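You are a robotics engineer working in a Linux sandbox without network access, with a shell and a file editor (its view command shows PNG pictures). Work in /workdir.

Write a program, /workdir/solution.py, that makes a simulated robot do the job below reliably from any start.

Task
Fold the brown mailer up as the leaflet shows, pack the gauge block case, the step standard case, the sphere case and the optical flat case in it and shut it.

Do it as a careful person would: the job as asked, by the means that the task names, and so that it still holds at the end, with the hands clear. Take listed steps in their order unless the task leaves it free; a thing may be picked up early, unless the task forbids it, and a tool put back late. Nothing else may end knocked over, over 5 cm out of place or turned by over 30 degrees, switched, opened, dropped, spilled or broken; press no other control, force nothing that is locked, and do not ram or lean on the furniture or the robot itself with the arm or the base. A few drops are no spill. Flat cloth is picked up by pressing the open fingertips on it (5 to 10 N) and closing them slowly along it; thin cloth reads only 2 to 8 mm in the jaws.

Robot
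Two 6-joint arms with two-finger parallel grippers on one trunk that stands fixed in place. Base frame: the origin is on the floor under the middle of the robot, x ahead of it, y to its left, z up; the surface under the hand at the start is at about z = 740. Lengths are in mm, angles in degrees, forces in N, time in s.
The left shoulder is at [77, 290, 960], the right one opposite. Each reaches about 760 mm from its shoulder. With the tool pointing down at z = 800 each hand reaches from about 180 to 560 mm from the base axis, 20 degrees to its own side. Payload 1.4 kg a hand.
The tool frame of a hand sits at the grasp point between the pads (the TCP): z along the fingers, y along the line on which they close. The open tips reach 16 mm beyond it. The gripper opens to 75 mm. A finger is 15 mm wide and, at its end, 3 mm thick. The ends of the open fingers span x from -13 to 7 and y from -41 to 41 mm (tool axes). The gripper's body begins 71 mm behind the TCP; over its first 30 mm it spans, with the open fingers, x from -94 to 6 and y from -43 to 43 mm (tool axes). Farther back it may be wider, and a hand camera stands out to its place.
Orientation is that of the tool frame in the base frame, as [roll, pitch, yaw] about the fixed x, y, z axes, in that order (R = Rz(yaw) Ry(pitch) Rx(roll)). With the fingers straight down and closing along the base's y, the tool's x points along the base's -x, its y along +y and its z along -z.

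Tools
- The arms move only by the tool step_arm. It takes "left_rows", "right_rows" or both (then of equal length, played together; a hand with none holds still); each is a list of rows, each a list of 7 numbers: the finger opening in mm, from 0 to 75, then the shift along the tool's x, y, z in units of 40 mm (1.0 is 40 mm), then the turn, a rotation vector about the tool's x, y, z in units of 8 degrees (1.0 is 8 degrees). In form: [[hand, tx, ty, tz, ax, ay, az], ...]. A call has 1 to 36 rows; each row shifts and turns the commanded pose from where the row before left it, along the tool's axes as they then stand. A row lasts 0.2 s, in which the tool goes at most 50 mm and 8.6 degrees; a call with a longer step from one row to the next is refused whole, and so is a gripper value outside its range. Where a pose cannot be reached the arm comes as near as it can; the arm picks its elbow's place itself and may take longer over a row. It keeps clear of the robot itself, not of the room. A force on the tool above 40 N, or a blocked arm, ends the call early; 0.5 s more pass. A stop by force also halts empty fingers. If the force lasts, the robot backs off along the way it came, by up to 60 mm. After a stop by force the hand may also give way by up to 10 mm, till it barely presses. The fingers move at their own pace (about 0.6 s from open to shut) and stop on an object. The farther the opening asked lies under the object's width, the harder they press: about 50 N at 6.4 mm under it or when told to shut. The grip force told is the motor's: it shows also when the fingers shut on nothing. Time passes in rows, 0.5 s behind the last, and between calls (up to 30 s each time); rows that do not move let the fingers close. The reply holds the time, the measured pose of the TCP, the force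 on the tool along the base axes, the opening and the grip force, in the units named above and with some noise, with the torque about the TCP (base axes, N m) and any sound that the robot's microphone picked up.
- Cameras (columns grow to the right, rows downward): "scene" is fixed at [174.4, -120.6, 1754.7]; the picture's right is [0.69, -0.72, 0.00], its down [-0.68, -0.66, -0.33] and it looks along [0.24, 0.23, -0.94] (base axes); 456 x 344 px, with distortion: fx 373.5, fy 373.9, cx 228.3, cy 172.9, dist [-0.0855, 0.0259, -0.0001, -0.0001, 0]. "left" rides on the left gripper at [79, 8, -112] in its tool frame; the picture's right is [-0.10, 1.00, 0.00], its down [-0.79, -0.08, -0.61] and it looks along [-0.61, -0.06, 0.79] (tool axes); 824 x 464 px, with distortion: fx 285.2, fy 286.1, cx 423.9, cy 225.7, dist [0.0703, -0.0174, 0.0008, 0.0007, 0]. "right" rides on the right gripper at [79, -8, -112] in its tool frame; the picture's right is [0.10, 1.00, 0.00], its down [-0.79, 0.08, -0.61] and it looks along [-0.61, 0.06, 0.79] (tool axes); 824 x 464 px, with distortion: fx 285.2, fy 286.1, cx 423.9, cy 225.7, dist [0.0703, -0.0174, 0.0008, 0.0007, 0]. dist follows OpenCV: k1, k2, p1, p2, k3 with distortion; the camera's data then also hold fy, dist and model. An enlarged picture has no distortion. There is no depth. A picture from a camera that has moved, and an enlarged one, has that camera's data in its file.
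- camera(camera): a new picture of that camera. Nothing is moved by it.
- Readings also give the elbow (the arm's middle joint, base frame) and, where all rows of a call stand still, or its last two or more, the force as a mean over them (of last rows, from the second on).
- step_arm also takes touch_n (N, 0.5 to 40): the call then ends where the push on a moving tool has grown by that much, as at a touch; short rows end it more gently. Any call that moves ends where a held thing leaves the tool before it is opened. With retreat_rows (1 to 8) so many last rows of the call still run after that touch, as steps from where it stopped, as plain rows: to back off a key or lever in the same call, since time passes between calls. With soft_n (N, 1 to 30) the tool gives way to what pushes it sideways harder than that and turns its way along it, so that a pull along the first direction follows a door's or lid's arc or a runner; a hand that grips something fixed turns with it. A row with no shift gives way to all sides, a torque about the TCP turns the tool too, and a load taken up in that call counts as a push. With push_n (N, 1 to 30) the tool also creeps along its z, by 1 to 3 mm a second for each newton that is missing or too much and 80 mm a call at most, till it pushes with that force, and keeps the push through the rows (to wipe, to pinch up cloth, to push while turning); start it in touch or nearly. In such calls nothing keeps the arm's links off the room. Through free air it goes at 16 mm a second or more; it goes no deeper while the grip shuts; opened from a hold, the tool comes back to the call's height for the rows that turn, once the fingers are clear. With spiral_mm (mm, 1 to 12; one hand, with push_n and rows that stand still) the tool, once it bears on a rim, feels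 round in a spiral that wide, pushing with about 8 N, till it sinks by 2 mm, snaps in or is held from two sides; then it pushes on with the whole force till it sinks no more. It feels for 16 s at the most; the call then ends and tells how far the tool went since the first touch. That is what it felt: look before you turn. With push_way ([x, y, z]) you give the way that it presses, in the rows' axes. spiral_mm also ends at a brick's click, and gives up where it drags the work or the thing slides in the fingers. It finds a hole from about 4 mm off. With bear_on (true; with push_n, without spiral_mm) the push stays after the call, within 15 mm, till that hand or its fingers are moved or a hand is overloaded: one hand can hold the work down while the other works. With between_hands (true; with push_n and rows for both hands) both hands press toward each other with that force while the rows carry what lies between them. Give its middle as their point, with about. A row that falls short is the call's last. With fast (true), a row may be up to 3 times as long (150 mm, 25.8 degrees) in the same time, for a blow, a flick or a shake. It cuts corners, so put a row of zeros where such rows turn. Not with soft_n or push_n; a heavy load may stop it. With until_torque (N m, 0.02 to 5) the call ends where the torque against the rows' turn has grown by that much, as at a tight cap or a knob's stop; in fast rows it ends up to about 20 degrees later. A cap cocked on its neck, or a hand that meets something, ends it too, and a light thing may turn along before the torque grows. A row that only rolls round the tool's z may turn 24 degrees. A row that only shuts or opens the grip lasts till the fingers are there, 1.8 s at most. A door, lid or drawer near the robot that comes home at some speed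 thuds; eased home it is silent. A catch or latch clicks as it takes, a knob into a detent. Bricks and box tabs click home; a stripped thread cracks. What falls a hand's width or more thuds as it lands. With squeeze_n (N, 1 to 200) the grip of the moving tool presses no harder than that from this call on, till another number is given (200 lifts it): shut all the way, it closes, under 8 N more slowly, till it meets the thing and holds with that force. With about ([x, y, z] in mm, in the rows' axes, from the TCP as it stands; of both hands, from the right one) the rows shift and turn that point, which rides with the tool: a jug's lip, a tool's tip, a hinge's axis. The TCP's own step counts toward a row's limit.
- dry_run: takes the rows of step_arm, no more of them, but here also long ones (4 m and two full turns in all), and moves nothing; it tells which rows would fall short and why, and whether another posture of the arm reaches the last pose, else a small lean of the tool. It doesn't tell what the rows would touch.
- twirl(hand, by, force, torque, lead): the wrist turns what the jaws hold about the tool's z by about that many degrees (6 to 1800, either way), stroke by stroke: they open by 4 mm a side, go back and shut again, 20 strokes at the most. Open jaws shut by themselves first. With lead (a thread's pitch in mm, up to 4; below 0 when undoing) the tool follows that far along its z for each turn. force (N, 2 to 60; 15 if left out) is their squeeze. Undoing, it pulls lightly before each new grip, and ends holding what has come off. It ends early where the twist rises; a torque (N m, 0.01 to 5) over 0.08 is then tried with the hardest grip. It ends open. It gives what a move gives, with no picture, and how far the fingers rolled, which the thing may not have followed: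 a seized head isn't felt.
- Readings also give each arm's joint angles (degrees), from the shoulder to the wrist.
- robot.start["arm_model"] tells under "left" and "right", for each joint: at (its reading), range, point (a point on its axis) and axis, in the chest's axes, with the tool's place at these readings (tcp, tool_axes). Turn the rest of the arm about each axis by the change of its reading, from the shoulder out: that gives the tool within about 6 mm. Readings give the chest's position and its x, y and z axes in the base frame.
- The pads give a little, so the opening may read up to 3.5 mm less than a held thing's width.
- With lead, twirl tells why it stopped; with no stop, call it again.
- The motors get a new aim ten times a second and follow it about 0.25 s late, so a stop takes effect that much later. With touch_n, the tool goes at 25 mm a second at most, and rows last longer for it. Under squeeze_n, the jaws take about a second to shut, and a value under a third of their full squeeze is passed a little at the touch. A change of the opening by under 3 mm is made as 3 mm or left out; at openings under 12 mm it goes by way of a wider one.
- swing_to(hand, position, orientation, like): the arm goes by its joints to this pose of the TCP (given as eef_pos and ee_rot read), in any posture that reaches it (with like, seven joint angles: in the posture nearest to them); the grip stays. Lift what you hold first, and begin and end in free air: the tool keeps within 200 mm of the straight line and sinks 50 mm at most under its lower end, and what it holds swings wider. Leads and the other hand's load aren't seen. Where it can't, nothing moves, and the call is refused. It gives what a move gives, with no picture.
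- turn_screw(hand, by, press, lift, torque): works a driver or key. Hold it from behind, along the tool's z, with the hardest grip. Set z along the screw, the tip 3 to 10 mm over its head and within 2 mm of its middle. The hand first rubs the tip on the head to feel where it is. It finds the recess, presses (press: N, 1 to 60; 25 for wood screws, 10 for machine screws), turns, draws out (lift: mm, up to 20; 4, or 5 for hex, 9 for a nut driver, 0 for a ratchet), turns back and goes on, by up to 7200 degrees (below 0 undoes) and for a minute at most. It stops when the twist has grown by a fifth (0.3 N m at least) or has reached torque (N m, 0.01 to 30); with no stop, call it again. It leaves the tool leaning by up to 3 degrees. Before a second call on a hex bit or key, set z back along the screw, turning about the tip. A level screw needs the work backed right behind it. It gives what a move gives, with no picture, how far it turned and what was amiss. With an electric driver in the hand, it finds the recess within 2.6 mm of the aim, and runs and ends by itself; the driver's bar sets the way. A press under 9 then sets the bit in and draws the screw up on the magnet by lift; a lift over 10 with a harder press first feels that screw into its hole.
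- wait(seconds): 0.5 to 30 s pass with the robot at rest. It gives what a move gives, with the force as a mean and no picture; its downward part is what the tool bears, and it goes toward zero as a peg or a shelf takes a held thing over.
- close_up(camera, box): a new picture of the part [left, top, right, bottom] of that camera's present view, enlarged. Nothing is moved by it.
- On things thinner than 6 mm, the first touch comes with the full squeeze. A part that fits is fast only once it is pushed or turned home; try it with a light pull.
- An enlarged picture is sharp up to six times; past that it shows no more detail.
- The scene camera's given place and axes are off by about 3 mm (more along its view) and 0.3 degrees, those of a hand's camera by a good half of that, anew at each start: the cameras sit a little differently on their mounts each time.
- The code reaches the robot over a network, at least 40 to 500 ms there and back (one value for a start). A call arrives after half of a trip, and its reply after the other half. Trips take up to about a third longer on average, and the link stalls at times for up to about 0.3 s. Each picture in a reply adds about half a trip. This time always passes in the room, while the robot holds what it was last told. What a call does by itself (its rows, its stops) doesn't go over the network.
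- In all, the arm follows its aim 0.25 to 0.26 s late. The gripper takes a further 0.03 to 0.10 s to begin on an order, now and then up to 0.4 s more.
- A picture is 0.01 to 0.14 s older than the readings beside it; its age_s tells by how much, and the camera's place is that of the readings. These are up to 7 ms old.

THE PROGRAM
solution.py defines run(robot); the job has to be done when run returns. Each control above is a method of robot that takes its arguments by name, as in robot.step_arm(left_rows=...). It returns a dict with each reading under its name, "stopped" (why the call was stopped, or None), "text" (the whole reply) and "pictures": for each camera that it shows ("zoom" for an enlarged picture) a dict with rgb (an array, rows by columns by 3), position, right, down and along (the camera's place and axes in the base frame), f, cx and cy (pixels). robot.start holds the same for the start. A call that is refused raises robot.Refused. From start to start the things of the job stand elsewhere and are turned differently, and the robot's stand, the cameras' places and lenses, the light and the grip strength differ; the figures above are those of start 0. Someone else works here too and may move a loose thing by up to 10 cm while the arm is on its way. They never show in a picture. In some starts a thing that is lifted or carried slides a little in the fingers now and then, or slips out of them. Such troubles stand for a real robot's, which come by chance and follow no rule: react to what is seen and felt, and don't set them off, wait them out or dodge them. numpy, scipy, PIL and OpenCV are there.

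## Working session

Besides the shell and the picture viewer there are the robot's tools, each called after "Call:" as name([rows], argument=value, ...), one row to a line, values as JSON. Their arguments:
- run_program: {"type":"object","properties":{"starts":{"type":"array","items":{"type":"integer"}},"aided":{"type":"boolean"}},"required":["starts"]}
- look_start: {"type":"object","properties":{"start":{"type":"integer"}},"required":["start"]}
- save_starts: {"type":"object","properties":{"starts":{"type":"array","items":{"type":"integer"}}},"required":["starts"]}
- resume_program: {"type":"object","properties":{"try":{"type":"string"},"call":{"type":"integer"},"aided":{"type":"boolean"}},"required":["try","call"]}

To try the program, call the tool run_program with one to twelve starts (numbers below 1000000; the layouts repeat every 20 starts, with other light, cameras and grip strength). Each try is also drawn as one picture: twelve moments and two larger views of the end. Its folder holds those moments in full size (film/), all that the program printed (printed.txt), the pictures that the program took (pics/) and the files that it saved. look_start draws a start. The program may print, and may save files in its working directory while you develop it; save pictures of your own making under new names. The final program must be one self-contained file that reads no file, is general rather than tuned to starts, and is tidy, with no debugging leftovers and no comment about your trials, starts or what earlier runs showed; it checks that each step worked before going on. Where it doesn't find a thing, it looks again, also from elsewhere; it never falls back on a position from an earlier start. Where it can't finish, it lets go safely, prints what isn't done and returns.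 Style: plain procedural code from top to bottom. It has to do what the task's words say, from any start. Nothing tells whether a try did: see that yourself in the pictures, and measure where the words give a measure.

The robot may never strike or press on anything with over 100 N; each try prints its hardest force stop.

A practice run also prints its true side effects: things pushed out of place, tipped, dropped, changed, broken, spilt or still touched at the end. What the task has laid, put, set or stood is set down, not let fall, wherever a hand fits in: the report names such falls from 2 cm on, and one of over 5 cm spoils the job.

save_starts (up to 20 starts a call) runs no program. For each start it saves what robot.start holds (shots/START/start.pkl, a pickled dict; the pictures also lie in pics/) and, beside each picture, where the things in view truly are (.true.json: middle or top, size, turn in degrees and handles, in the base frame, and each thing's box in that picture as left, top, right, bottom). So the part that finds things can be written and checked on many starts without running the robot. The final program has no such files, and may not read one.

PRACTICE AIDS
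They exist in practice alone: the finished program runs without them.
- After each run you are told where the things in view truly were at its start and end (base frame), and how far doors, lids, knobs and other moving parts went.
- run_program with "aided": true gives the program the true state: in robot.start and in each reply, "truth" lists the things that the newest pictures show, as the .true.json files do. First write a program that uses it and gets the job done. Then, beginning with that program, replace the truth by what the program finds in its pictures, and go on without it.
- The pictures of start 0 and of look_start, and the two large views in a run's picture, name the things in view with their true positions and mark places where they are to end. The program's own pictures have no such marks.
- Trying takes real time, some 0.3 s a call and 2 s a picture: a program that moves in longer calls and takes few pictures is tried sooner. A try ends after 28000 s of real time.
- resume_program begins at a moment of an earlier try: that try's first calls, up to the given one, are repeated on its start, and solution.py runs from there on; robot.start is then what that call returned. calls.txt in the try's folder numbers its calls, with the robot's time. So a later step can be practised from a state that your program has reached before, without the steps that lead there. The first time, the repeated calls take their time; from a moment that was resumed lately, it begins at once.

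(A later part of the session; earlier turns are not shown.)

Call:
run_program(starts=[12,3,28,29,30,31,33,35,36,37,34,44], aided=true)

```text
start 12: the program ran to its end; ended at 1282 s after 710 calls; force stops 0; side effects: none; picture: runs/087_start12/film.png
truly, at the start (base frame, mm): brown mailer middle [326.0, -17.0, 741.0], turned -67.0 degrees; gauge block case middle [500.0, 249.0, 750.0], turned 48.0 degrees; brown mailer inside top [330.0, -15.0, 743.0], turned -67.0 degrees; step standard case middle [277.0, 364.0, 749.0], turned 145.0 degrees; sphere case middle [554.0, -237.0, 752.0], turned -16.0 degrees; optical flat case middle [434.0, -262.0, 749.0], turned 52.0 degrees; brown mailer left wall top middle [268.0, 121.0, 741.0], turned to 0.0 degrees (shut 90.0, open 0.0); brown mailer left outer wall middle [281.0, 92.0, 741.0], turned to -0.0 degrees (shut 90.0, open 0.0); brown mailer left back ear middle [360.0, 115.0, 741.0], turned to 0.0 degrees (shut 90.0, open 0.0); brown mailer left inner wall middle [256.0, 151.0, 741.0], turned to 0.0 degrees (shut 90.0, open 0.0); brown mailer left front ear middle [209.0, 52.0, 741.0], turned to -0.0 degrees (shut 90.0, open 0.0); brown mailer left lid wing middle [441.0, 137.0, 741.0], turned to 0.0 degrees (shut 90.0, open 0.0); brown mailer back wall middle [403.0, 15.0, 741.0], turned to -0.0 degrees (shut 90.0, open 0.0); brown mailer front wall middle [250.0, -49.0, 741.0], turned to 0.0 degrees (shut 90.0, open 0.0); brown mailer right front ear middle [293.0, -149.0, 741.0], turned to -0.0 degrees (shut 90.0, open 0.0); brown mailer lid middle [478.0, 47.0, 741.0], turned to -0.0 degrees (shut 90.0, open 0.0)
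truly, at the end (base frame, mm): brown mailer left wall top middle [398.0, 74.0, 800.0], turned to 85.9 degrees (shut 90.0, open 0.0); brown mailer right wall top middle [376.0, -95.0, 800.0], turned to 83.5 degrees (shut 90.0, open 0.0); brown mailer left front ear middle [368.0, 78.0, 769.0], turned to 89.5 degrees (shut 90.0, open 0.0); brown mailer left outer wall middle [398.0, 77.0, 771.0], turned to 89.6 degrees (shut 90.0, open 0.0); brown mailer right outer wall middle [375.0, -98.0, 771.0], turned to 89.6 degrees (shut 90.0, open 0.0); brown mailer left lid wing middle [398.0, 65.0, 776.0], turned to 90.6 degrees (shut 90.0, open 0.0); brown mailer right lid wing middle [377.0, -87.0, 776.0], turned to 90.4 degrees (shut 90.0, open 0.0); brown mailer left inner wall middle [398.0, 70.0, 771.0], turned to 94.0 degrees (shut 90.0, open 0.0); brown mailer right inner wall middle [376.0, -92.0, 772.0], turned to 96.4 degrees (shut 90.0, open 0.0); brown mailer lid middle [387.0, -11.0, 797.0], turned to 91.3 degrees (shut 90.0, open 0.0); brown mailer front wall middle [333.0, -3.0, 770.0], turned to 89.2 degrees (shut 90.0, open 0.0); brown mailer tuck flap middle [336.0, -4.0, 769.0], turned to 88.3 degrees (shut 90.0, open 0.0); brown mailer back wall middle [440.0, -18.0, 771.0], turned to 91.2 degrees (shut 90.0, open 0.0); red stop ring middle [395.0, -470.0, 750.0], turned -90.0 degrees; probe hood middle [485.0, -470.0, 772.0], turned -90.0 degrees; leaflet middle [746.0, 10.0, 873.0], turned -90.0 degrees
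truly, parts that move: brown mailer left wall top turns from 90 (shut) to 0 (open) degrees: 0 at the start, -0.3 to 109.1 on the way, 85.9 at the end; brown mailer left outer wall turns from 90 (shut) to 0 (open) degrees: -0 at the start, -0 to 90.4 on the way, 89.6 at the end; brown mailer left back ear turns from 90 (shut) to 0 (open) degrees: 0 at the start, -10.2 to 147.1 on the way, 89.5 at the end; brown mailer left inner wall turns from 90 (shut) to 0 (open) degrees: 0 at the start, -9.6 to 109.8 on the way, 94 at the end; brown mailer left front ear turns from 90 (shut) to 0 (open) degrees: -0 at the start, -10.4 to 155.9 on the way, 89.5 at the end; brown mailer left lid wing turns from 90 (shut) to 0 (open) degrees: 0 at the start, 0 to 151.9 on the way, 90.6 at the end; brown mailer back wall turns from 90 (shut) to 0 (open) degrees: -0 at the start, -0 to 139.9 on the way, 91.2 at the end; brown mailer front wall turns from 90 (shut) to 0 (open) degrees: 0 at the start, 0 to 138.7 on the way, 89.2 at the end
 STOPPED 417 stopped in row 4 (right hand): the held thing left the tool; the commanded pose is now the measured one
 STOPPED 473 stopped in row 5 (left hand): the held thing left the tool; the commanded pose is now the measured one
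DONE 0@0 1@46 2@133 3@206 4@247 5@313 6@361 7@435 8@490 9@513 10@538 11@562 12@585 13@642 14@669

start 3: the program ran to its end; ended at 322 s after 208 calls; force stops 0; side effects: none; picture: runs/087_start3/film.png
truly, at the start (base frame, mm): brown mailer middle [445.0, 115.0, 741.0], turned -96.0 degrees; gauge block case middle [659.0, 395.0, 750.0], turned -16.0 degrees; brown mailer inside top [449.0, 115.0, 743.0], turned -96.0 degrees; step standard case middle [413.0, 425.0, 749.0], turned -99.0 degrees; sphere case middle [526.0, -109.0, 752.0], turned -178.0 degrees; optical flat case middle [415.0, -254.0, 749.0], turned -116.0 degrees; brown mailer right front ear middle [353.0, 16.0, 741.0], turned to -0.0 degrees (shut 90.0, open 0.0); brown mailer left front ear middle [376.0, 232.0, 741.0], turned to -0.0 degrees (shut 90.0, open 0.0); brown mailer right inner wall middle [426.0, -66.0, 741.0], turned to 0.0 degrees (shut 90.0, open 0.0); brown mailer right wall top middle [429.0, -34.0, 741.0], turned to 0.0 degrees (shut 90.0, open 0.0); brown mailer right outer wall middle [433.0, -2.0, 741.0], turned to -0.0 degrees (shut 90.0, open 0.0); brown mailer front wall middle [363.0, 124.0, 741.0], turned to 0.0 degrees (shut 90.0, open 0.0); brown mailer left outer wall middle [458.0, 232.0, 741.0], turned to -0.0 degrees (shut 90.0, open 0.0); brown mailer left wall top middle [461.0, 264.0, 741.0], turned to 0.0 degrees (shut 90.0, open 0.0); brown mailer left inner wall middle [465.0, 296.0, 741.0], turned to 0.0 degrees (shut 90.0, open 0.0); brown mailer right back ear middle [515.0, -2.0, 741.0], turned to 0.0 degrees (shut 90.0, open 0.0)
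truly, at the end (base frame, mm): brown mailer middle [344.0, -17.0, 742.0], turned -87.0 degrees; gauge block case middle [746.0, 432.0, 750.0], turned -5.0 degrees; brown mailer inside top [348.0, -17.0, 743.0], turned -87.0 degrees; step standard case middle [413.0, 425.0, 749.0], turned -99.0 degrees; sphere case middle [545.0, -219.0, 752.0], turned 90.0 degrees; optical flat case middle [559.0, -288.0, 749.0], turned -89.0 degrees; brown mailer right back ear middle [431.0, -121.0, 742.0], turned to 0.0 degrees (shut 90.0, open 0.0); brown mailer right lid wing middle [514.0, -106.0, 742.0], turned to 0.0 degrees (shut 90.0, open 0.0); brown mailer left back ear middle [420.0, 96.0, 742.0], turned to 0.0 degrees (shut 90.0, open 0.0); brown mailer right inner wall middle [354.0, -198.0, 742.0], turned to 0.1 degrees (shut 90.0, open 0.0); brown mailer left lid wing middle [503.0, 90.0, 742.0], turned to 0.1 degrees (shut 90.0, open 0.0); brown mailer right wall top middle [352.0, -167.0, 742.0], turned to -0.1 degrees (shut 90.0, open 0.0); brown mailer right outer wall middle [350.0, -134.0, 742.0], turned to 0.0 degrees (shut 90.0, open 0.0); brown mailer left inner wall middle [334.0, 164.0, 742.0], turned to 0.1 degrees (shut 90.0, open 0.0); brown mailer left wall top middle [336.0, 133.0, 742.0], turned to -0.1 degrees (shut 90.0, open 0.0); brown mailer left outer wall middle [338.0, 100.0, 742.0], turned to 0.0 degrees (shut 90.0, open 0.0)
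truly, parts that move: brown mailer right front ear turns from 90 (shut) to 0 (open) degrees: -0 at the start, -0 to -0 on the way, 0 at the end; brown mailer left front ear turns from 90 (shut) to 0 (open) degrees: -0 at the start, -0 to -0 on the way, 0 at the end; brown mailer right inner wall turns from 90 (shut) to 0 (open) degrees: 0 at the start, 0 to 0.1 on the way, 0.1 at the end; brown mailer right wall top turns from 90 (shut) to 0 (open) degrees: 0 at the start, -0.1 to 0 on the way, -0.1 at the end; brown mailer right outer wall turns from 90 (shut) to 0 (open) degrees: -0 at the start, -0 to -0 on the way, 0 at the end; brown mailer front wall turns from 90 (shut) to 0 (open) degrees: 0 at the start, 0 to 0.1 on the way, 0.1 at the end; brown mailer left outer wall turns from 90 (shut) to 0 (open) degrees: -0 at the start, -0 to -0 on the way, 0 at the end; brown mailer left wall top turns from 90 (shut) to 0 (open) degrees: 0 at the start, -0.2 to 0 on the way, -0.1 at the end
FAILED 208 there is no room for the gauge block case to wait 0@0 1@50 2@180

start 28: the program ran to its end; ended at 1594 s after 722 calls; force stops 0; side effects: none; picture: runs/087_start28/film.png
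truly, at the start (base frame, mm): brown mailer middle [328.0, 13.0, 741.0], turned -88.0 degrees; gauge block case middle [273.0, 300.0, 750.0], turned -75.0 degrees; brown mailer inside top [332.0, 13.0, 743.0], turned -88.0 degrees; step standard case middle [441.0, 192.0, 749.0], turned 39.0 degrees; sphere case middle [314.0, -247.0, 752.0], turned -170.0 degrees; optical flat case middle [588.0, -173.0, 749.0], turned -3.0 degrees; brown mailer right outer wall middle [332.0, -105.0, 741.0], turned to -0.0 degrees (shut 90.0, open 0.0); brown mailer left outer wall middle [325.0, 130.0, 741.0], turned to -0.0 degrees (shut 90.0, open 0.0); brown mailer right wall top middle [332.0, -137.0, 741.0], turned to 0.0 degrees (shut 90.0, open 0.0); brown mailer left wall top middle [324.0, 162.0, 741.0], turned to 0.0 degrees (shut 90.0, open 0.0); brown mailer right inner wall middle [333.0, -169.0, 741.0], turned to 0.0 degrees (shut 90.0, open 0.0); brown mailer left front ear middle [244.0, 119.0, 741.0], turned to -0.0 degrees (shut 90.0, open 0.0); brown mailer left inner wall middle [323.0, 194.0, 741.0], turned to 0.0 degrees (shut 90.0, open 0.0); brown mailer right front ear middle [250.0, -98.0, 741.0], turned to -0.0 degrees (shut 90.0, open 0.0); brown mailer right back ear middle [413.0, -94.0, 741.0], turned to 0.0 degrees (shut 90.0, open 0.0); brown mailer left back ear middle [407.0, 123.0, 741.0], turned to 0.0 degrees (shut 90.0, open 0.0)
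truly, at the end (base frame, mm): brown mailer left wall top middle [410.0, 76.0, 800.0], turned to 83.1 degrees (shut 90.0, open 0.0); brown mailer right wall top middle [399.0, -94.0, 800.0], turned to 85.7 degrees (shut 90.0, open 0.0); brown mailer left outer wall middle [410.0, 79.0, 771.0], turned to 89.6 degrees (shut 90.0, open 0.0); brown mailer right outer wall middle [398.0, -98.0, 771.0], turned to 89.6 degrees (shut 90.0, open 0.0); brown mailer left lid wing middle [410.0, 68.0, 776.0], turned to 89.0 degrees (shut 90.0, open 0.0); brown mailer left inner wall middle [410.0, 72.0, 772.0], turned to 96.2 degrees (shut 90.0, open 0.0); brown mailer right inner wall middle [399.0, -91.0, 772.0], turned to 94.5 degrees (shut 90.0, open 0.0); brown mailer right lid wing middle [400.0, -85.0, 776.0], turned to 94.6 degrees (shut 90.0, open 0.0); brown mailer lid middle [404.0, -9.0, 797.0], turned to 91.2 degrees (shut 90.0, open 0.0); brown mailer front wall middle [350.0, -6.0, 770.0], turned to 89.1 degrees (shut 90.0, open 0.0); brown mailer tuck flap middle [353.0, -6.0, 769.0], turned to 88.3 degrees (shut 90.0, open 0.0); brown mailer back wall middle [457.0, -13.0, 771.0], turned to 91.3 degrees (shut 90.0, open 0.0); red stop ring middle [395.0, -470.0, 750.0], turned -90.0 degrees; probe hood middle [485.0, -470.0, 772.0], turned -90.0 degrees; blue lens middle [315.0, -470.0, 750.0], turned -90.0 degrees; leaflet middle [746.0, 10.0, 873.0], turned -90.0 degrees
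truly, parts that move: brown mailer right outer wall turns from 90 (shut) to 0 (open) degrees: -0 at the start, -0.1 to 90.8 on the way, 89.6 at the end; brown mailer left outer wall turns from 90 (shut) to 0 (open) degrees: -0 at the start, -0 to 90.4 on the way, 89.6 at the end; brown mailer right wall top turns from 90 (shut) to 0 (open) degrees: 0 at the start, -0.3 to 107 on the way, 85.7 at the end; brown mailer left wall top turns from 90 (shut) to 0 (open) degrees: 0 at the start, -0.2 to 100.1 on the way, 83.1 at the end; brown mailer right inner wall turns from 90 (shut) to 0 (open) degrees: 0 at the start, -8.6 to 111 on the way, 94.5 at the end; brown mailer left front ear turns from 90 (shut) to 0 (open) degrees: -0 at the start, -10.2 to 151.5 on the way, 89.5 at the end; brown mailer left inner wall turns from 90 (shut) to 0 (open) degrees: 0 at the start, -8.5 to 110 on the way, 96.2 at the end; brown mailer right front ear turns from 90 (shut) to 0 (open) degrees: -0 at the start, -8 to 149.9 on the way, 89.5 at the end
DONE 0@0 1@46 2@167 3@217 4@260 5@332 6@392 7@458 8@509 9@533 10@554 11@578 12@602 13@655 14@681

start 29: the program ran to its end; ended at 1724 s after 831 calls; force stops 0; side effects: none; picture: runs/087_start29/film.png
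truly, at the start (base frame, mm): brown mailer middle [457.0, 136.0, 741.0], turned -85.0 degrees; gauge block case middle [460.0, 476.0, 750.0], turned -59.0 degrees; brown mailer inside top [461.0, 137.0, 743.0], turned -85.0 degrees; step standard case middle [346.0, 323.0, 749.0], turned -115.0 degrees; sphere case middle [537.0, -274.0, 752.0], turned -94.0 degrees; optical flat case middle [463.0, -247.0, 749.0], turned -160.0 degrees; scratched gold lens middle [395.0, -450.0, 750.0], turned -90.0 degrees; brown mailer left front ear middle [366.0, 238.0, 741.0], turned to -0.0 degrees (shut 90.0, open 0.0); blue lens middle [415.0, -370.0, 750.0], turned -90.0 degrees; brown mailer front wall middle [374.0, 129.0, 741.0], turned to 0.0 degrees (shut 90.0, open 0.0); brown mailer left outer wall middle [447.0, 253.0, 741.0], turned to -0.0 degrees (shut 90.0, open 0.0); brown mailer left wall top middle [444.0, 286.0, 741.0], turned to 0.0 degrees (shut 90.0, open 0.0); red stop ring middle [495.0, -370.0, 750.0], turned -90.0 degrees; brown mailer left inner wall middle [441.0, 317.0, 741.0], turned to 0.0 degrees (shut 90.0, open 0.0); brown mailer right front ear middle [385.0, 21.0, 741.0], turned to -0.0 degrees (shut 90.0, open 0.0); brown mailer left back ear middle [529.0, 252.0, 741.0], turned to 0.0 degrees (shut 90.0, open 0.0)
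truly, at the end (base frame, mm): brown mailer right wall top middle [408.0, -105.0, 800.0], turned to 82.5 degrees (shut 90.0, open 0.0); brown mailer left wall top middle [421.0, 65.0, 799.0], turned to 91.5 degrees (shut 90.0, open 0.0); brown mailer right outer wall middle [408.0, -108.0, 771.0], turned to 89.6 degrees (shut 90.0, open 0.0); brown mailer left outer wall middle [421.0, 69.0, 771.0], turned to 89.5 degrees (shut 90.0, open 0.0); brown mailer right lid wing middle [409.0, -96.0, 776.0], turned to 91.1 degrees (shut 90.0, open 0.0); brown mailer right inner wall middle [408.0, -101.0, 772.0], turned to 96.7 degrees (shut 90.0, open 0.0); brown mailer left lid wing middle [421.0, 56.0, 776.0], turned to 93.3 degrees (shut 90.0, open 0.0); brown mailer left inner wall middle [421.0, 62.0, 771.0], turned to 88.1 degrees (shut 90.0, open 0.0); blue lens middle [415.0, -370.0, 750.0], turned -90.0 degrees; brown mailer lid middle [415.0, -20.0, 797.0], turned to 91.3 degrees (shut 90.0, open 0.0); red stop ring middle [495.0, -370.0, 750.0], turned -90.0 degrees; brown mailer front wall middle [360.0, -16.0, 770.0], turned to 89.2 degrees (shut 90.0, open 0.0); brown mailer tuck flap middle [363.0, -16.0, 769.0], turned to 88.3 degrees (shut 90.0, open 0.0); brown mailer back wall middle [468.0, -24.0, 771.0], turned to 91.2 degrees (shut 90.0, open 0.0); probe hood middle [585.0, -370.0, 772.0], turned -90.0 degrees; scratched gold lens middle [395.0, -450.0, 750.0], turned -90.0 degrees
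truly, parts that move: brown mailer left front ear turns from 90 (shut) to 0 (open) degrees: -0 at the start, -9.2 to 147.1 on the way, 89.5 at the end; brown mailer front wall turns from 90 (shut) to 0 (open) degrees: 0 at the start, 0 to 137.9 on the way, 89.2 at the end; brown mailer left outer wall turns from 90 (shut) to 0 (open) degrees: -0 at the start, -0 to 90.4 on the way, 89.5 at the end; brown mailer left wall top turns from 90 (shut) to 0 (open) degrees: 0 at the start, -0.2 to 106.1 on the way, 91.5 at the end; brown mailer left inner wall turns from 90 (shut) to 0 (open) degrees: 0 at the start, -9.3 to 106.5 on the way, 88.1 at the end; brown mailer right front ear turns from 90 (shut) to 0 (open) degrees: -0 at the start, -6.1 to 150.9 on the way, 89.5 at the end; brown mailer left back ear turns from 90 (shut) to 0 (open) degrees: 0 at the start, -11 to 154.3 on the way, 89.5 at the end; brown mailer back wall turns from 90 (shut) to 0 (open) degrees: -0 at the start, -0.1 to 139.7 on the way, 91.2 at the end
 STOPPED 488 stopped in row 3 (right hand): the held thing left the tool; the commanded pose is now the measured one
 STOPPED 765 stopped in row 2 (right hand): the held thing left the tool; the commanded pose is now the measured one
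DONE 0@0 1@44 2@158 3@258 4@301 5@378 6@427 7@505 8@559 9@586 10@613 11@641 12@664 13@721 14@781

start 30: the program ran to its end; ended at 1587 s after 788 calls; force stops 0; side effects: none; picture: runs/087_start30/film.png
truly, at the start (base frame, mm): brown mailer middle [424.0, 30.0, 741.0], turned -80.0 degrees; gauge block case middle [631.0, 236.0, 750.0], turned -62.0 degrees; brown mailer inside top [427.0, 31.0, 743.0], turned -80.0 degrees; step standard case middle [306.0, 333.0, 749.0], turned 140.0 degrees; sphere case middle [413.0, -259.0, 752.0], turned -95.0 degrees; optical flat case middle [300.0, -187.0, 749.0], turned -97.0 degrees; brown mailer right front ear middle [362.0, -91.0, 741.0], turned to -0.0 degrees (shut 90.0, open 0.0); brown mailer front wall middle [342.0, 16.0, 741.0], turned to 0.0 degrees (shut 90.0, open 0.0); brown mailer right outer wall middle [444.0, -85.0, 741.0], turned to -0.0 degrees (shut 90.0, open 0.0); brown mailer right wall top middle [450.0, -117.0, 741.0], turned to 0.0 degrees (shut 90.0, open 0.0); brown mailer right inner wall middle [455.0, -148.0, 741.0], turned to 0.0 degrees (shut 90.0, open 0.0); brown mailer left front ear middle [324.0, 123.0, 741.0], turned to -0.0 degrees (shut 90.0, open 0.0); brown mailer left outer wall middle [403.0, 146.0, 741.0], turned to -0.0 degrees (shut 90.0, open 0.0); brown mailer left wall top middle [397.0, 178.0, 741.0], turned to 0.0 degrees (shut 90.0, open 0.0); brown mailer left inner wall middle [392.0, 209.0, 741.0], turned to 0.0 degrees (shut 90.0, open 0.0); brown mailer right back ear middle [523.0, -62.0, 741.0], turned to 0.0 degrees (shut 90.0, open 0.0)
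truly, at the end (base frame, mm): brown mailer right wall top middle [402.0, -106.0, 800.0], turned to 87.7 degrees (shut 90.0, open 0.0); brown mailer left wall top middle [407.0, 65.0, 800.0], turned to 83.5 degrees (shut 90.0, open 0.0); brown mailer right outer wall middle [402.0, -109.0, 771.0], turned to 89.6 degrees (shut 90.0, open 0.0); brown mailer right lid wing middle [403.0, -96.0, 776.0], turned to 93.8 degrees (shut 90.0, open 0.0); brown mailer right inner wall middle [402.0, -102.0, 771.0], turned to 92.4 degrees (shut 90.0, open 0.0); brown mailer left outer wall middle [407.0, 68.0, 771.0], turned to 89.6 degrees (shut 90.0, open 0.0); brown mailer left lid wing middle [407.0, 56.0, 776.0], turned to 90.8 degrees (shut 90.0, open 0.0); brown mailer left inner wall middle [407.0, 61.0, 772.0], turned to 95.8 degrees (shut 90.0, open 0.0); brown mailer lid middle [405.0, -21.0, 797.0], turned to 91.2 degrees (shut 90.0, open 0.0); brown mailer front wall middle [350.0, -19.0, 770.0], turned to 89.1 degrees (shut 90.0, open 0.0); brown mailer tuck flap middle [353.0, -19.0, 769.0], turned to 88.3 degrees (shut 90.0, open 0.0); blue lens middle [365.0, -420.0, 750.0], turned -90.0 degrees; brown mailer back wall middle [458.0, -22.0, 771.0], turned to 91.3 degrees (shut 90.0, open 0.0); red stop ring middle [445.0, -420.0, 750.0], turned -90.0 degrees; probe hood middle [535.0, -420.0, 772.0], turned -90.0 degrees; scratched gold lens middle [345.0, -500.0, 750.0], turned -90.0 degrees
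truly, parts that move: brown mailer right front ear turns from 90 (shut) to 0 (open) degrees: -0 at the start, -8.2 to 153.6 on the way, 89.5 at the end; brown mailer front wall turns from 90 (shut) to 0 (open) degrees: 0 at the start, 0 to 138.7 on the way, 89.1 at the end; brown mailer right outer wall turns from 90 (shut) to 0 (open) degrees: -0 at the start, -0.1 to 90.8 on the way, 89.6 at the end; brown mailer right wall top turns from 90 (shut) to 0 (open) degrees: 0 at the start, -0.2 to 103 on the way, 87.7 at the end; brown mailer right inner wall turns from 90 (shut) to 0 (open) degrees: 0 at the start, -8.4 to 111.6 on the way, 92.4 at the end; brown mailer left front ear turns from 90 (shut) to 0 (open) degrees: -0 at the start, -9.3 to 149.9 on the way, 89.5 at the end; brown mailer left outer wall turns from 90 (shut) to 0 (open) degrees: -0 at the start, -0 to 90.4 on the way, 89.6 at the end; brown mailer left wall top turns from 90 (shut) to 0 (open) degrees: 0 at the start, -0.2 to 99.8 on the way, 83.5 at the end
DONE 0@0 1@50 2@170 3@246 4@288 5@366 6@414 7@488 8@541 9@566 10@588 11@611 12@635 13@693 14@742

start 31: the program ran to its end; ended at 1629 s after 877 calls; force stops 0; side effects: none; picture: runs/087_start31/film.png
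truly, at the start (base frame, mm): brown mailer middle [325.0, 10.0, 741.0], turned -111.0 degrees; gauge block case middle [376.0, 284.0, 750.0], turned 68.0 degrees; brown mailer inside top [329.0, 9.0, 743.0], turned -111.0 degrees; step standard case middle [340.0, 383.0, 749.0], turned -162.0 degrees; sphere case middle [507.0, -243.0, 752.0], turned 152.0 degrees; optical flat case middle [337.0, -289.0, 749.0], turned -121.0 degrees; brown mailer left front ear middle [288.0, 141.0, 741.0], turned to -0.0 degrees (shut 90.0, open 0.0); brown mailer right outer wall middle [284.0, -99.0, 741.0], turned to -0.0 degrees (shut 90.0, open 0.0); brown mailer right wall top middle [272.0, -130.0, 741.0], turned to 0.0 degrees (shut 90.0, open 0.0); brown mailer left outer wall middle [367.0, 120.0, 741.0], turned to -0.0 degrees (shut 90.0, open 0.0); brown mailer right front ear middle [211.0, -62.0, 741.0], turned to -0.0 degrees (shut 90.0, open 0.0); brown mailer right inner wall middle [261.0, -159.0, 741.0], turned to 0.0 degrees (shut 90.0, open 0.0); brown mailer left wall top middle [378.0, 151.0, 741.0], turned to 0.0 degrees (shut 90.0, open 0.0); brown mailer front wall middle [248.0, 40.0, 741.0], turned to 0.0 degrees (shut 90.0, open 0.0); brown mailer left inner wall middle [390.0, 180.0, 741.0], turned to 0.0 degrees (shut 90.0, open 0.0); brown mailer right back ear middle [363.0, -120.0, 741.0], turned to 0.0 degrees (shut 90.0, open 0.0)
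truly, at the end (base frame, mm): brown mailer middle [404.0, -13.0, 741.0], turned -92.0 degrees; brown mailer right wall top middle [402.0, -98.0, 800.0], turned to 88.9 degrees (shut 90.0, open 0.0); brown mailer left wall top middle [407.0, 72.0, 800.0], turned to 85.5 degrees (shut 90.0, open 0.0); brown mailer right outer wall middle [402.0, -101.0, 771.0], turned to 89.5 degrees (shut 90.0, open 0.0); brown mailer right lid wing middle [403.0, -89.0, 776.0], turned to 93.3 degrees (shut 90.0, open 0.0); brown mailer right inner wall middle [402.0, -95.0, 771.0], turned to 91.0 degrees (shut 90.0, open 0.0); brown mailer left outer wall middle [407.0, 76.0, 771.0], turned to 89.5 degrees (shut 90.0, open 0.0); brown mailer left lid wing middle [407.0, 64.0, 776.0], turned to 90.1 degrees (shut 90.0, open 0.0); brown mailer left inner wall middle [407.0, 68.0, 772.0], turned to 93.8 degrees (shut 90.0, open 0.0); brown mailer lid middle [405.0, -13.0, 797.0], turned to 91.1 degrees (shut 90.0, open 0.0); brown mailer tuck flap middle [354.0, -11.0, 770.0], turned to 90.0 degrees (shut 90.0, open 0.0); brown mailer front wall middle [350.0, -11.0, 770.0], turned to 89.4 degrees (shut 90.0, open 0.0); brown mailer back wall middle [458.0, -15.0, 771.0], turned to 91.1 degrees (shut 90.0, open 0.0); red stop ring middle [395.0, -470.0, 750.0], turned -90.0 degrees; probe hood middle [485.0, -470.0, 772.0], turned -90.0 degrees; blue lens middle [315.0, -470.0, 750.0], turned -90.0 degrees
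truly, parts that move: brown mailer left front ear turns from 90 (shut) to 0 (open) degrees: -0 at the start, -8.8 to 154.1 on the way, 89.5 at the end; brown mailer right outer wall turns from 90 (shut) to 0 (open) degrees: -0 at the start, -0.1 to 91.6 on the way, 89.5 at the end; brown mailer right wall top turns from 90 (shut) to 0 (open) degrees: 0 at the start, -0.3 to 102.5 on the way, 88.9 at the end; brown mailer left outer wall turns from 90 (shut) to 0 (open) degrees: -0 at the start, -0 to 90.4 on the way, 89.5 at the end; brown mailer right front ear turns from 90 (shut) to 0 (open) degrees: -0 at the start, -6.3 to 156.2 on the way, 89.5 at the end; brown mailer right inner wall turns from 90 (shut) to 0 (open) degrees: 0 at the start, -6.9 to 111 on the way, 91 at the end; brown mailer left wall top turns from 90 (shut) to 0 (open) degrees: 0 at the start, -0.3 to 105.8 on the way, 85.5 at the end; brown mailer front wall turns from 90 (shut) to 0 (open) degrees: 0 at the start, 0 to 138 on the way, 89.4 at the end
 STOPPED 445 stopped in row 2 (right hand): the held thing left the tool; the commanded pose is now the measured one
DONE 0@0 1@44 2@137 3@230 4@273 5@340 6@391 7@468 8@521 9@592 10@614 11@639 12@666 13@728 14@754

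start 33: the program ran to its end; ended at 1422 s after 749 calls; force stops 0; side effects: none; picture: runs/087_start33/film.png
truly, at the start (base frame, mm): brown mailer middle [435.0, 138.0, 741.0], turned -97.0 degrees; gauge block case middle [660.0, 283.0, 750.0], turned 143.0 degrees; brown mailer inside top [439.0, 137.0, 743.0], turned -97.0 degrees; step standard case middle [594.0, 370.0, 749.0], turned 40.0 degrees; sphere case middle [527.0, -215.0, 752.0], turned 65.0 degrees; optical flat case middle [548.0, -144.0, 749.0], turned -16.0 degrees; brown mailer left front ear middle [367.0, 256.0, 741.0], turned to -0.0 degrees (shut 90.0, open 0.0); brown mailer front wall middle [353.0, 148.0, 741.0], turned to 0.0 degrees (shut 90.0, open 0.0); scratched gold lens middle [395.0, -450.0, 750.0], turned -90.0 degrees; blue lens middle [415.0, -370.0, 750.0], turned -90.0 degrees; brown mailer left outer wall middle [449.0, 254.0, 741.0], turned to -0.0 degrees (shut 90.0, open 0.0); brown mailer left wall top middle [453.0, 286.0, 741.0], turned to 0.0 degrees (shut 90.0, open 0.0); brown mailer left inner wall middle [457.0, 318.0, 741.0], turned to 0.0 degrees (shut 90.0, open 0.0); brown mailer right front ear middle [340.0, 40.0, 741.0], turned to -0.0 degrees (shut 90.0, open 0.0); brown mailer left back ear middle [529.0, 235.0, 741.0], turned to 0.0 degrees (shut 90.0, open 0.0); red stop ring middle [495.0, -370.0, 750.0], turned -90.0 degrees
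truly, at the end (base frame, mm): brown mailer right wall top middle [411.0, -99.0, 799.0], turned to 94.0 degrees (shut 90.0, open 0.0); brown mailer left wall top middle [412.0, 71.0, 800.0], turned to 85.0 degrees (shut 90.0, open 0.0); brown mailer right outer wall middle [411.0, -103.0, 771.0], turned to 89.6 degrees (shut 90.0, open 0.0); brown mailer left outer wall middle [412.0, 75.0, 771.0], turned to 89.5 degrees (shut 90.0, open 0.0); brown mailer right lid wing middle [412.0, -91.0, 776.0], turned to 91.1 degrees (shut 90.0, open 0.0); brown mailer right inner wall middle [411.0, -96.0, 771.0], turned to 86.2 degrees (shut 90.0, open 0.0); brown mailer left lid wing middle [413.0, 63.0, 776.0], turned to 89.0 degrees (shut 90.0, open 0.0); brown mailer left inner wall middle [412.0, 67.0, 772.0], turned to 94.2 degrees (shut 90.0, open 0.0); blue lens middle [415.0, -370.0, 750.0], turned -90.0 degrees; brown mailer lid middle [412.0, -14.0, 797.0], turned to 91.2 degrees (shut 90.0, open 0.0); red stop ring middle [495.0, -370.0, 750.0], turned -90.0 degrees; brown mailer front wall middle [357.0, -14.0, 770.0], turned to 89.2 degrees (shut 90.0, open 0.0); brown mailer tuck flap middle [360.0, -14.0, 769.0], turned to 88.3 degrees (shut 90.0, open 0.0); brown mailer back wall middle [465.0, -14.0, 771.0], turned to 91.3 degrees (shut 90.0, open 0.0); probe hood middle [585.0, -370.0, 772.0], turned -90.0 degrees; scratched gold lens middle [395.0, -450.0, 750.0], turned -90.0 degrees
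truly, parts that move: brown mailer left front ear turns from 90 (shut) to 0 (open) degrees: -0 at the start, -9.8 to 150.5 on the way, 89.5 at the end; brown mailer front wall turns from 90 (shut) to 0 (open) degrees: 0 at the start, -0.2 to 138.6 on the way, 89.2 at the end; brown mailer left outer wall turns from 90 (shut) to 0 (open) degrees: -0 at the start, -0.2 to 90.4 on the way, 89.5 at the end; brown mailer left wall top turns from 90 (shut) to 0 (open) degrees: 0 at the start, -0.2 to 99.7 on the way, 85 at the end; brown mailer left inner wall turns from 90 (shut) to 0 (open) degrees: 0 at the start, -8.2 to 107.4 on the way, 94.2 at the end; brown mailer right front ear turns from 90 (shut) to 0 (open) degrees: -0 at the start, -7.9 to 150.8 on the way, 89.5 at the end; brown mailer left back ear turns from 90 (shut) to 0 (open) degrees: 0 at the start, -10.2 to 145 on the way, 89.5 at the end; brown mailer back wall turns from 90 (shut) to 0 (open) degrees: -0 at the start, -0 to 139.4 on the way, 91.3 at the end
 STOPPED 507 stopped in row 3 (left hand): the held thing left the tool; the commanded pose is now the measured one
DONE 0@0 1@46 2@146 3@224 4@269 5@347 6@396 7@464 8@524 9@549 10@571 11@599 12@627 13@686 14@712

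start 35: the program ran to its end; ended at 1271 s after 710 calls; force stops 0; side effects: none; picture: runs/087_start35/film.png
truly, at the start (base frame, mm): brown mailer middle [411.0, 53.0, 741.0], turned -100.0 degrees; gauge block case middle [491.0, 397.0, 750.0], turned 151.0 degrees; brown mailer inside top [415.0, 52.0, 743.0], turned -100.0 degrees; step standard case middle [605.0, 333.0, 749.0], turned -104.0 degrees; sphere case middle [564.0, -347.0, 752.0], turned 48.0 degrees; optical flat case middle [535.0, -230.0, 749.0], turned 142.0 degrees; brown mailer left front ear middle [350.0, 174.0, 741.0], turned to -0.0 degrees (shut 90.0, open 0.0); brown mailer left wall top middle [437.0, 200.0, 741.0], turned to 0.0 degrees (shut 90.0, open 0.0); brown mailer left inner wall middle [443.0, 232.0, 741.0], turned to 0.0 degrees (shut 90.0, open 0.0); brown mailer left outer wall middle [432.0, 168.0, 741.0], turned to -0.0 degrees (shut 90.0, open 0.0); brown mailer front wall middle [329.0, 67.0, 741.0], turned to 0.0 degrees (shut 90.0, open 0.0); brown mailer right front ear middle [311.0, -40.0, 741.0], turned to -0.0 degrees (shut 90.0, open 0.0); brown mailer left back ear middle [510.0, 145.0, 741.0], turned to 0.0 degrees (shut 90.0, open 0.0); brown mailer right wall top middle [384.0, -95.0, 741.0], turned to 0.0 degrees (shut 90.0, open 0.0); brown mailer right outer wall middle [390.0, -63.0, 741.0], turned to -0.0 degrees (shut 90.0, open 0.0); brown mailer right inner wall middle [379.0, -126.0, 741.0], turned to 0.0 degrees (shut 90.0, open 0.0)
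truly, at the end (base frame, mm): brown mailer left wall top middle [411.0, 72.0, 800.0], turned to 83.6 degrees (shut 90.0, open 0.0); brown mailer right wall top middle [416.0, -99.0, 800.0], turned to 85.5 degrees (shut 90.0, open 0.0); brown mailer left outer wall middle [411.0, 75.0, 771.0], turned to 89.5 degrees (shut 90.0, open 0.0); brown mailer left lid wing middle [412.0, 64.0, 776.0], turned to 89.0 degrees (shut 90.0, open 0.0); brown mailer right outer wall middle [416.0, -102.0, 771.0], turned to 89.5 degrees (shut 90.0, open 0.0); brown mailer left inner wall middle [411.0, 68.0, 772.0], turned to 95.7 degrees (shut 90.0, open 0.0); brown mailer right lid wing middle [416.0, -90.0, 776.0], turned to 90.5 degrees (shut 90.0, open 0.0); brown mailer right inner wall middle [416.0, -95.0, 772.0], turned to 93.7 degrees (shut 90.0, open 0.0); brown mailer lid middle [414.0, -14.0, 797.0], turned to 91.2 degrees (shut 90.0, open 0.0); blue lens middle [415.0, -420.0, 750.0], turned -90.0 degrees; brown mailer front wall middle [359.0, -15.0, 770.0], turned to 89.1 degrees (shut 90.0, open 0.0); brown mailer tuck flap middle [362.0, -15.0, 769.0], turned to 88.3 degrees (shut 90.0, open 0.0); brown mailer back wall middle [467.0, -12.0, 771.0], turned to 91.3 degrees (shut 90.0, open 0.0); red stop ring middle [495.0, -420.0, 750.0], turned -90.0 degrees; probe hood middle [585.0, -420.0, 772.0], turned -90.0 degrees; scratched gold lens middle [395.0, -500.0, 750.0], turned -90.0 degrees
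truly, parts that move: brown mailer left front ear turns from 90 (shut) to 0 (open) degrees: -0 at the start, -9.5 to 145.9 on the way, 89.5 at the end; brown mailer left wall top turns from 90 (shut) to 0 (open) degrees: 0 at the start, -0.2 to 106.7 on the way, 83.6 at the end; brown mailer left inner wall turns from 90 (shut) to 0 (open) degrees: 0 at the start, -8.2 to 110.3 on the way, 95.7 at the end; brown mailer left outer wall turns from 90 (shut) to 0 (open) degrees: -0 at the start, -0 to 90.4 on the way, 89.5 at the end; brown mailer front wall turns from 90 (shut) to 0 (open) degrees: 0 at the start, 0 to 138.4 on the way, 89.1 at the end; brown mailer right front ear turns from 90 (shut) to 0 (open) degrees: -0 at the start, -7.5 to 151.2 on the way, 89.5 at the end; brown mailer left back ear turns from 90 (shut) to 0 (open) degrees: 0 at the start, -11.6 to 147.8 on the way, 89.5 at the end; brown mailer right wall top turns from 90 (shut) to 0 (open) degrees: 0 at the start, -0.3 to 101.6 on the way, 85.5 at the end
 STOPPED 393 stopped in row 3 (right hand): the held thing left the tool; the commanded pose is now the measured one
 STOPPED 681 stopped in row 4 (left hand): the held thing left the tool; the commanded pose is now the measured one
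 STOPPED 684 stopped in row 4 (left hand): the held thing left the tool; the commanded pose is now the measured one
 STOPPED 689 stopped in row 1 (left hand): the held thing left the tool; the commanded pose is now the measured one
DONE 0@0 1@52 2@134 3@167 4@208 5@288 6@339 7@410 8@464 9@489 10@515 11@541 12@568 13@628 14@656

start 36: the program ran to its end; ended at 1537 s after 801 calls; force stops 0; side effects: none; picture: runs/087_start36/film.png
truly, at the start (base frame, mm): brown mailer middle [432.0, 112.0, 741.0], turned -112.0 degrees; gauge block case middle [475.0, 403.0, 750.0], turned 82.0 degrees; brown mailer inside top [436.0, 110.0, 743.0], turned -112.0 degrees; step standard case middle [320.0, 354.0, 749.0], turned 74.0 degrees; sphere case middle [535.0, -164.0, 752.0], turned 118.0 degrees; optical flat case middle [372.0, -219.0, 749.0], turned -36.0 degrees; brown mailer right inner wall middle [364.0, -57.0, 741.0], turned to 0.0 degrees (shut 90.0, open 0.0); brown mailer right wall top middle [376.0, -27.0, 741.0], turned to 0.0 degrees (shut 90.0, open 0.0); brown mailer right front ear middle [316.0, 42.0, 741.0], turned to -0.0 degrees (shut 90.0, open 0.0); brown mailer front wall middle [355.0, 143.0, 741.0], turned to 0.0 degrees (shut 90.0, open 0.0); brown mailer right outer wall middle [388.0, 3.0, 741.0], turned to -0.0 degrees (shut 90.0, open 0.0); brown mailer left front ear middle [397.0, 243.0, 741.0], turned to -0.0 degrees (shut 90.0, open 0.0); brown mailer right back ear middle [467.0, -20.0, 741.0], turned to 0.0 degrees (shut 90.0, open 0.0); brown mailer left outer wall middle [476.0, 221.0, 741.0], turned to -0.0 degrees (shut 90.0, open 0.0); brown mailer left wall top middle [488.0, 251.0, 741.0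], turned to 0.0 degrees (shut 90.0, open 0.0); brown mailer left inner wall middle [500.0, 280.0, 741.0], turned to 0.0 degrees (shut 90.0, open 0.0)
truly, at the end (base frame, mm): brown mailer right wall top middle [404.0, -112.0, 800.0], turned to 89.5 degrees (shut 90.0, open 0.0); brown mailer left wall top middle [408.0, 59.0, 800.0], turned to 81.0 degrees (shut 90.0, open 0.0); brown mailer right outer wall middle [404.0, -115.0, 771.0], turned to 89.6 degrees (shut 90.0, open 0.0); brown mailer right lid wing middle [405.0, -104.0, 776.0], turned to 90.3 degrees (shut 90.0, open 0.0); brown mailer right inner wall middle [404.0, -108.0, 771.0], turned to 90.6 degrees (shut 90.0, open 0.0); brown mailer left outer wall middle [408.0, 62.0, 771.0], turned to 89.6 degrees (shut 90.0, open 0.0); brown mailer left lid wing middle [408.0, 50.0, 776.0], turned to 91.5 degrees (shut 90.0, open 0.0); brown mailer left inner wall middle [408.0, 55.0, 772.0], turned to 98.2 degrees (shut 90.0, open 0.0); brown mailer lid middle [406.0, -27.0, 797.0], turned to 91.2 degrees (shut 90.0, open 0.0); blue lens middle [365.0, -420.0, 750.0], turned -90.0 degrees; red stop ring middle [445.0, -420.0, 750.0], turned -90.0 degrees; brown mailer front wall middle [351.0, -25.0, 770.0], turned to 89.1 degrees (shut 90.0, open 0.0); brown mailer tuck flap middle [354.0, -26.0, 769.0], turned to 88.3 degrees (shut 90.0, open 0.0); brown mailer back wall middle [459.0, -28.0, 771.0], turned to 91.3 degrees (shut 90.0, open 0.0); probe hood middle [535.0, -420.0, 772.0], turned -90.0 degrees
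truly, parts that move: brown mailer right inner wall turns from 90 (shut) to 0 (open) degrees: 0 at the start, -10.5 to 111.8 on the way, 90.6 at the end; brown mailer right wall top turns from 90 (shut) to 0 (open) degrees: 0 at the start, -0.2 to 107.3 on the way, 89.5 at the end; brown mailer right front ear turns from 90 (shut) to 0 (open) degrees: -0 at the start, -7.5 to 148.5 on the way, 89.5 at the end; brown mailer front wall turns from 90 (shut) to 0 (open) degrees: 0 at the start, 0 to 138.5 on the way, 89.1 at the end; brown mailer right outer wall turns from 90 (shut) to 0 (open) degrees: -0 at the start, -0.1 to 91.2 on the way, 89.6 at the end; brown mailer left front ear turns from 90 (shut) to 0 (open) degrees: -0 at the start, -9.5 to 147.1 on the way, 89.5 at the end; brown mailer right back ear turns from 90 (shut) to 0 (open) degrees: 0 at the start, -1.1 to 149.3 on the way, 89.5 at the end; brown mailer left outer wall turns from 90 (shut) to 0 (open) degrees: -0 at the start, -0 to 90.4 on the way, 89.6 at the end
 STOPPED 471 stopped in row 6 (right hand): the held thing left the tool; the commanded pose is now the measured one
DONE 0@0 1@52 2@172 3@223 4@279 5@348 6@396 7@494 8@549 9@599 10@625 11@653 12@677 13@732 14@758

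start 37: the program ran to its end; ended at 1524 s after 830 calls; force stops 0; side effects: none; picture: runs/087_start37/film.png
truly, at the start (base frame, mm): brown mailer middle [342.0, 90.0, 741.0], turned -83.0 degrees; gauge block case middle [590.0, 280.0, 750.0], turned -38.0 degrees; brown mailer inside top [346.0, 90.0, 743.0], turned -83.0 degrees; step standard case middle [491.0, 400.0, 749.0], turned -18.0 degrees; sphere case middle [268.0, -329.0, 752.0], turned -117.0 degrees; optical flat case middle [379.0, -175.0, 749.0], turned 3.0 degrees; brown mailer right wall top middle [362.0, -59.0, 741.0], turned to 0.0 degrees (shut 90.0, open 0.0); brown mailer right inner wall middle [366.0, -90.0, 741.0], turned to 0.0 degrees (shut 90.0, open 0.0); brown mailer right outer wall middle [358.0, -27.0, 741.0], turned to -0.0 degrees (shut 90.0, open 0.0); brown mailer left wall top middle [323.0, 238.0, 741.0], turned to 0.0 degrees (shut 90.0, open 0.0); brown mailer left inner wall middle [319.0, 270.0, 741.0], turned to 0.0 degrees (shut 90.0, open 0.0); brown mailer right front ear middle [276.0, -29.0, 741.0], turned to -0.0 degrees (shut 90.0, open 0.0); brown mailer left back ear middle [409.0, 208.0, 741.0], turned to 0.0 degrees (shut 90.0, open 0.0); brown mailer left outer wall middle [327.0, 206.0, 741.0], turned to -0.0 degrees (shut 90.0, open 0.0); brown mailer right back ear middle [437.0, -7.0, 741.0], turned to 0.0 degrees (shut 90.0, open 0.0); brown mailer left lid wing middle [493.0, 209.0, 741.0], turned to 0.0 degrees (shut 90.0, open 0.0)
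truly, at the end (base frame, mm): brown mailer left wall top middle [434.0, 78.0, 800.0], turned to 81.6 degrees (shut 90.0, open 0.0); brown mailer right wall top middle [449.0, -91.0, 799.0], turned to 94.8 degrees (shut 90.0, open 0.0); brown mailer left outer wall middle [434.0, 82.0, 771.0], turned to 89.6 degrees (shut 90.0, open 0.0); brown mailer left inner wall middle [435.0, 75.0, 772.0], turned to 97.6 degrees (shut 90.0, open 0.0); brown mailer left lid wing middle [436.0, 68.0, 776.0], turned to 95.7 degrees (shut 90.0, open 0.0); brown mailer right outer wall middle [450.0, -95.0, 771.0], turned to 89.6 degrees (shut 90.0, open 0.0); brown mailer right lid wing middle [449.0, -82.0, 776.0], turned to 92.3 degrees (shut 90.0, open 0.0); brown mailer right inner wall middle [449.0, -88.0, 770.0], turned to 85.1 degrees (shut 90.0, open 0.0); brown mailer lid middle [442.0, -6.0, 797.0], turned to 91.1 degrees (shut 90.0, open 0.0); probe hood middle [485.0, -420.0, 772.0], turned -90.0 degrees; brown mailer front wall middle [388.0, -11.0, 770.0], turned to 89.4 degrees (shut 90.0, open 0.0); brown mailer tuck flap middle [391.0, -11.0, 770.0], turned to 89.4 degrees (shut 90.0, open 0.0); red stop ring middle [395.0, -420.0, 750.0], turned -90.0 degrees; brown mailer back wall middle [495.0, -2.0, 771.0], turned to 91.1 degrees (shut 90.0, open 0.0); blue lens middle [315.0, -420.0, 750.0], turned -90.0 degrees; leaflet middle [748.0, 87.0, 873.0], turned -90.0 degrees
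truly, parts that move: brown mailer right wall top turns from 90 (shut) to 0 (open) degrees: 0 at the start, -0.3 to 110.7 on the way, 94.8 at the end; brown mailer right inner wall turns from 90 (shut) to 0 (open) degrees: 0 at the start, -4.9 to 111.1 on the way, 85.1 at the end; brown mailer right outer wall turns from 90 (shut) to 0 (open) degrees: -0 at the start, -0.1 to 91.1 on the way, 89.6 at the end; brown mailer left wall top turns from 90 (shut) to 0 (open) degrees: 0 at the start, -0.2 to 102 on the way, 81.6 at the end; brown mailer left inner wall turns from 90 (shut) to 0 (open) degrees: 0 at the start, -9.3 to 107.7 on the way, 97.6 at the end; brown mailer right front ear turns from 90 (shut) to 0 (open) degrees: -0 at the start, -7 to 151.3 on the way, 89.5 at the end; brown mailer left back ear turns from 90 (shut) to 0 (open) degrees: 0 at the start, -11.3 to 154.2 on the way, 89.5 at the end; brown mailer left outer wall turns from 90 (shut) to 0 (open) degrees: -0 at the start, -0.2 to 90.5 on the way, 89.6 at the end
 STOPPED 461 stopped in row 4 (right hand): the held thing left the tool; the commanded pose is now the measured one
 STOPPED 783 stopped in row 3 (left hand): the held thing left the tool; the commanded pose is now the measured one
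DONE 0@0 1@48 2@148 3@222 4@268 5@352 6@404 7@479 8@531 9@556 10@582 11@607 12@634 13@695 14@721

start 34: the program ran to its end; ended at 1359 s after 684 calls; force stops 1, the hardest at 40 N; side effects: cal box left side is still touched; cal box left roll is still touched; cal box left inner is still touched; picture: runs/087_start34/film.png
truly, at the start (base frame, mm): brown mailer middle [460.0, 93.0, 741.0], turned -114.0 degrees; gauge block case middle [487.0, 339.0, 750.0], turned -145.0 degrees; brown mailer inside top [464.0, 91.0, 743.0], turned -114.0 degrees; step standard case middle [396.0, 322.0, 749.0], turned 56.0 degrees; sphere case middle [484.0, -133.0, 752.0], turned -13.0 degrees; optical flat case middle [408.0, -203.0, 749.0], turned -7.0 degrees; brown mailer front wall middle [385.0, 127.0, 741.0], turned to 0.0 degrees (shut 90.0, open 0.0); brown mailer left front ear middle [430.0, 225.0, 741.0], turned to -0.0 degrees (shut 90.0, open 0.0); brown mailer right inner wall middle [385.0, -73.0, 741.0], turned to 0.0 degrees (shut 90.0, open 0.0); brown mailer right wall top middle [398.0, -44.0, 741.0], turned to 0.0 degrees (shut 90.0, open 0.0); brown mailer right outer wall middle [412.0, -14.0, 741.0], turned to -0.0 degrees (shut 90.0, open 0.0); brown mailer right front ear middle [341.0, 27.0, 741.0], turned to -0.0 degrees (shut 90.0, open 0.0); brown mailer left outer wall middle [508.0, 200.0, 741.0], turned to -0.0 degrees (shut 90.0, open 0.0); brown mailer left wall top middle [522.0, 229.0, 741.0], turned to 0.0 degrees (shut 90.0, open 0.0); brown mailer left inner wall middle [535.0, 258.0, 741.0], turned to 0.0 degrees (shut 90.0, open 0.0); brown mailer right back ear middle [490.0, -40.0, 741.0], turned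 to 0.0 degrees (shut 90.0, open 0.0)
truly, at the end (base frame, mm): brown mailer middle [375.0, 197.0, 839.0], turned -140.0 degrees; gauge block case middle [541.0, 346.0, 750.0], turned -89.0 degrees; brown mailer inside top [378.0, 195.0, 838.0], turned -140.0 degrees; step standard case middle [524.0, 200.0, 749.0], turned 90.0 degrees; sphere case middle [540.0, -228.0, 752.0], turned 0.0 degrees; optical flat case middle [537.0, -296.0, 749.0], turned -89.0 degrees; brown mailer left inner wall middle [413.0, 197.0, 987.0], turned to 83.5 degrees (shut 90.0, open 0.0); brown mailer left wall top middle [418.0, 225.0, 979.0], turned to 6.0 degrees (shut 90.0, open 0.0); brown mailer left outer wall middle [409.0, 222.0, 948.0], turned to 9.1 degrees (shut 90.0, open 0.0); brown mailer left front ear middle [366.0, 199.0, 933.0], turned to 91.5 degrees (shut 90.0, open 0.0); brown mailer left back ear middle [426.0, 185.0, 919.0], turned to 86.7 degrees (shut 90.0, open 0.0); brown mailer left lid wing middle [443.0, 104.0, 948.0], turned to 0.0 degrees (shut 90.0, open 0.0); brown mailer front wall middle [319.0, 183.0, 861.0], turned to 88.3 degrees (shut 90.0, open 0.0); brown mailer back wall middle [422.0, 158.0, 834.0], turned to 88.2 degrees (shut 90.0, open 0.0); brown mailer lid middle [414.0, 80.0, 858.0], turned to -1.2 degrees (shut 90.0, open 0.0); brown mailer right inner wall middle [346.0, 148.0, 773.0], turned to 98.4 degrees (shut 90.0, open 0.0)
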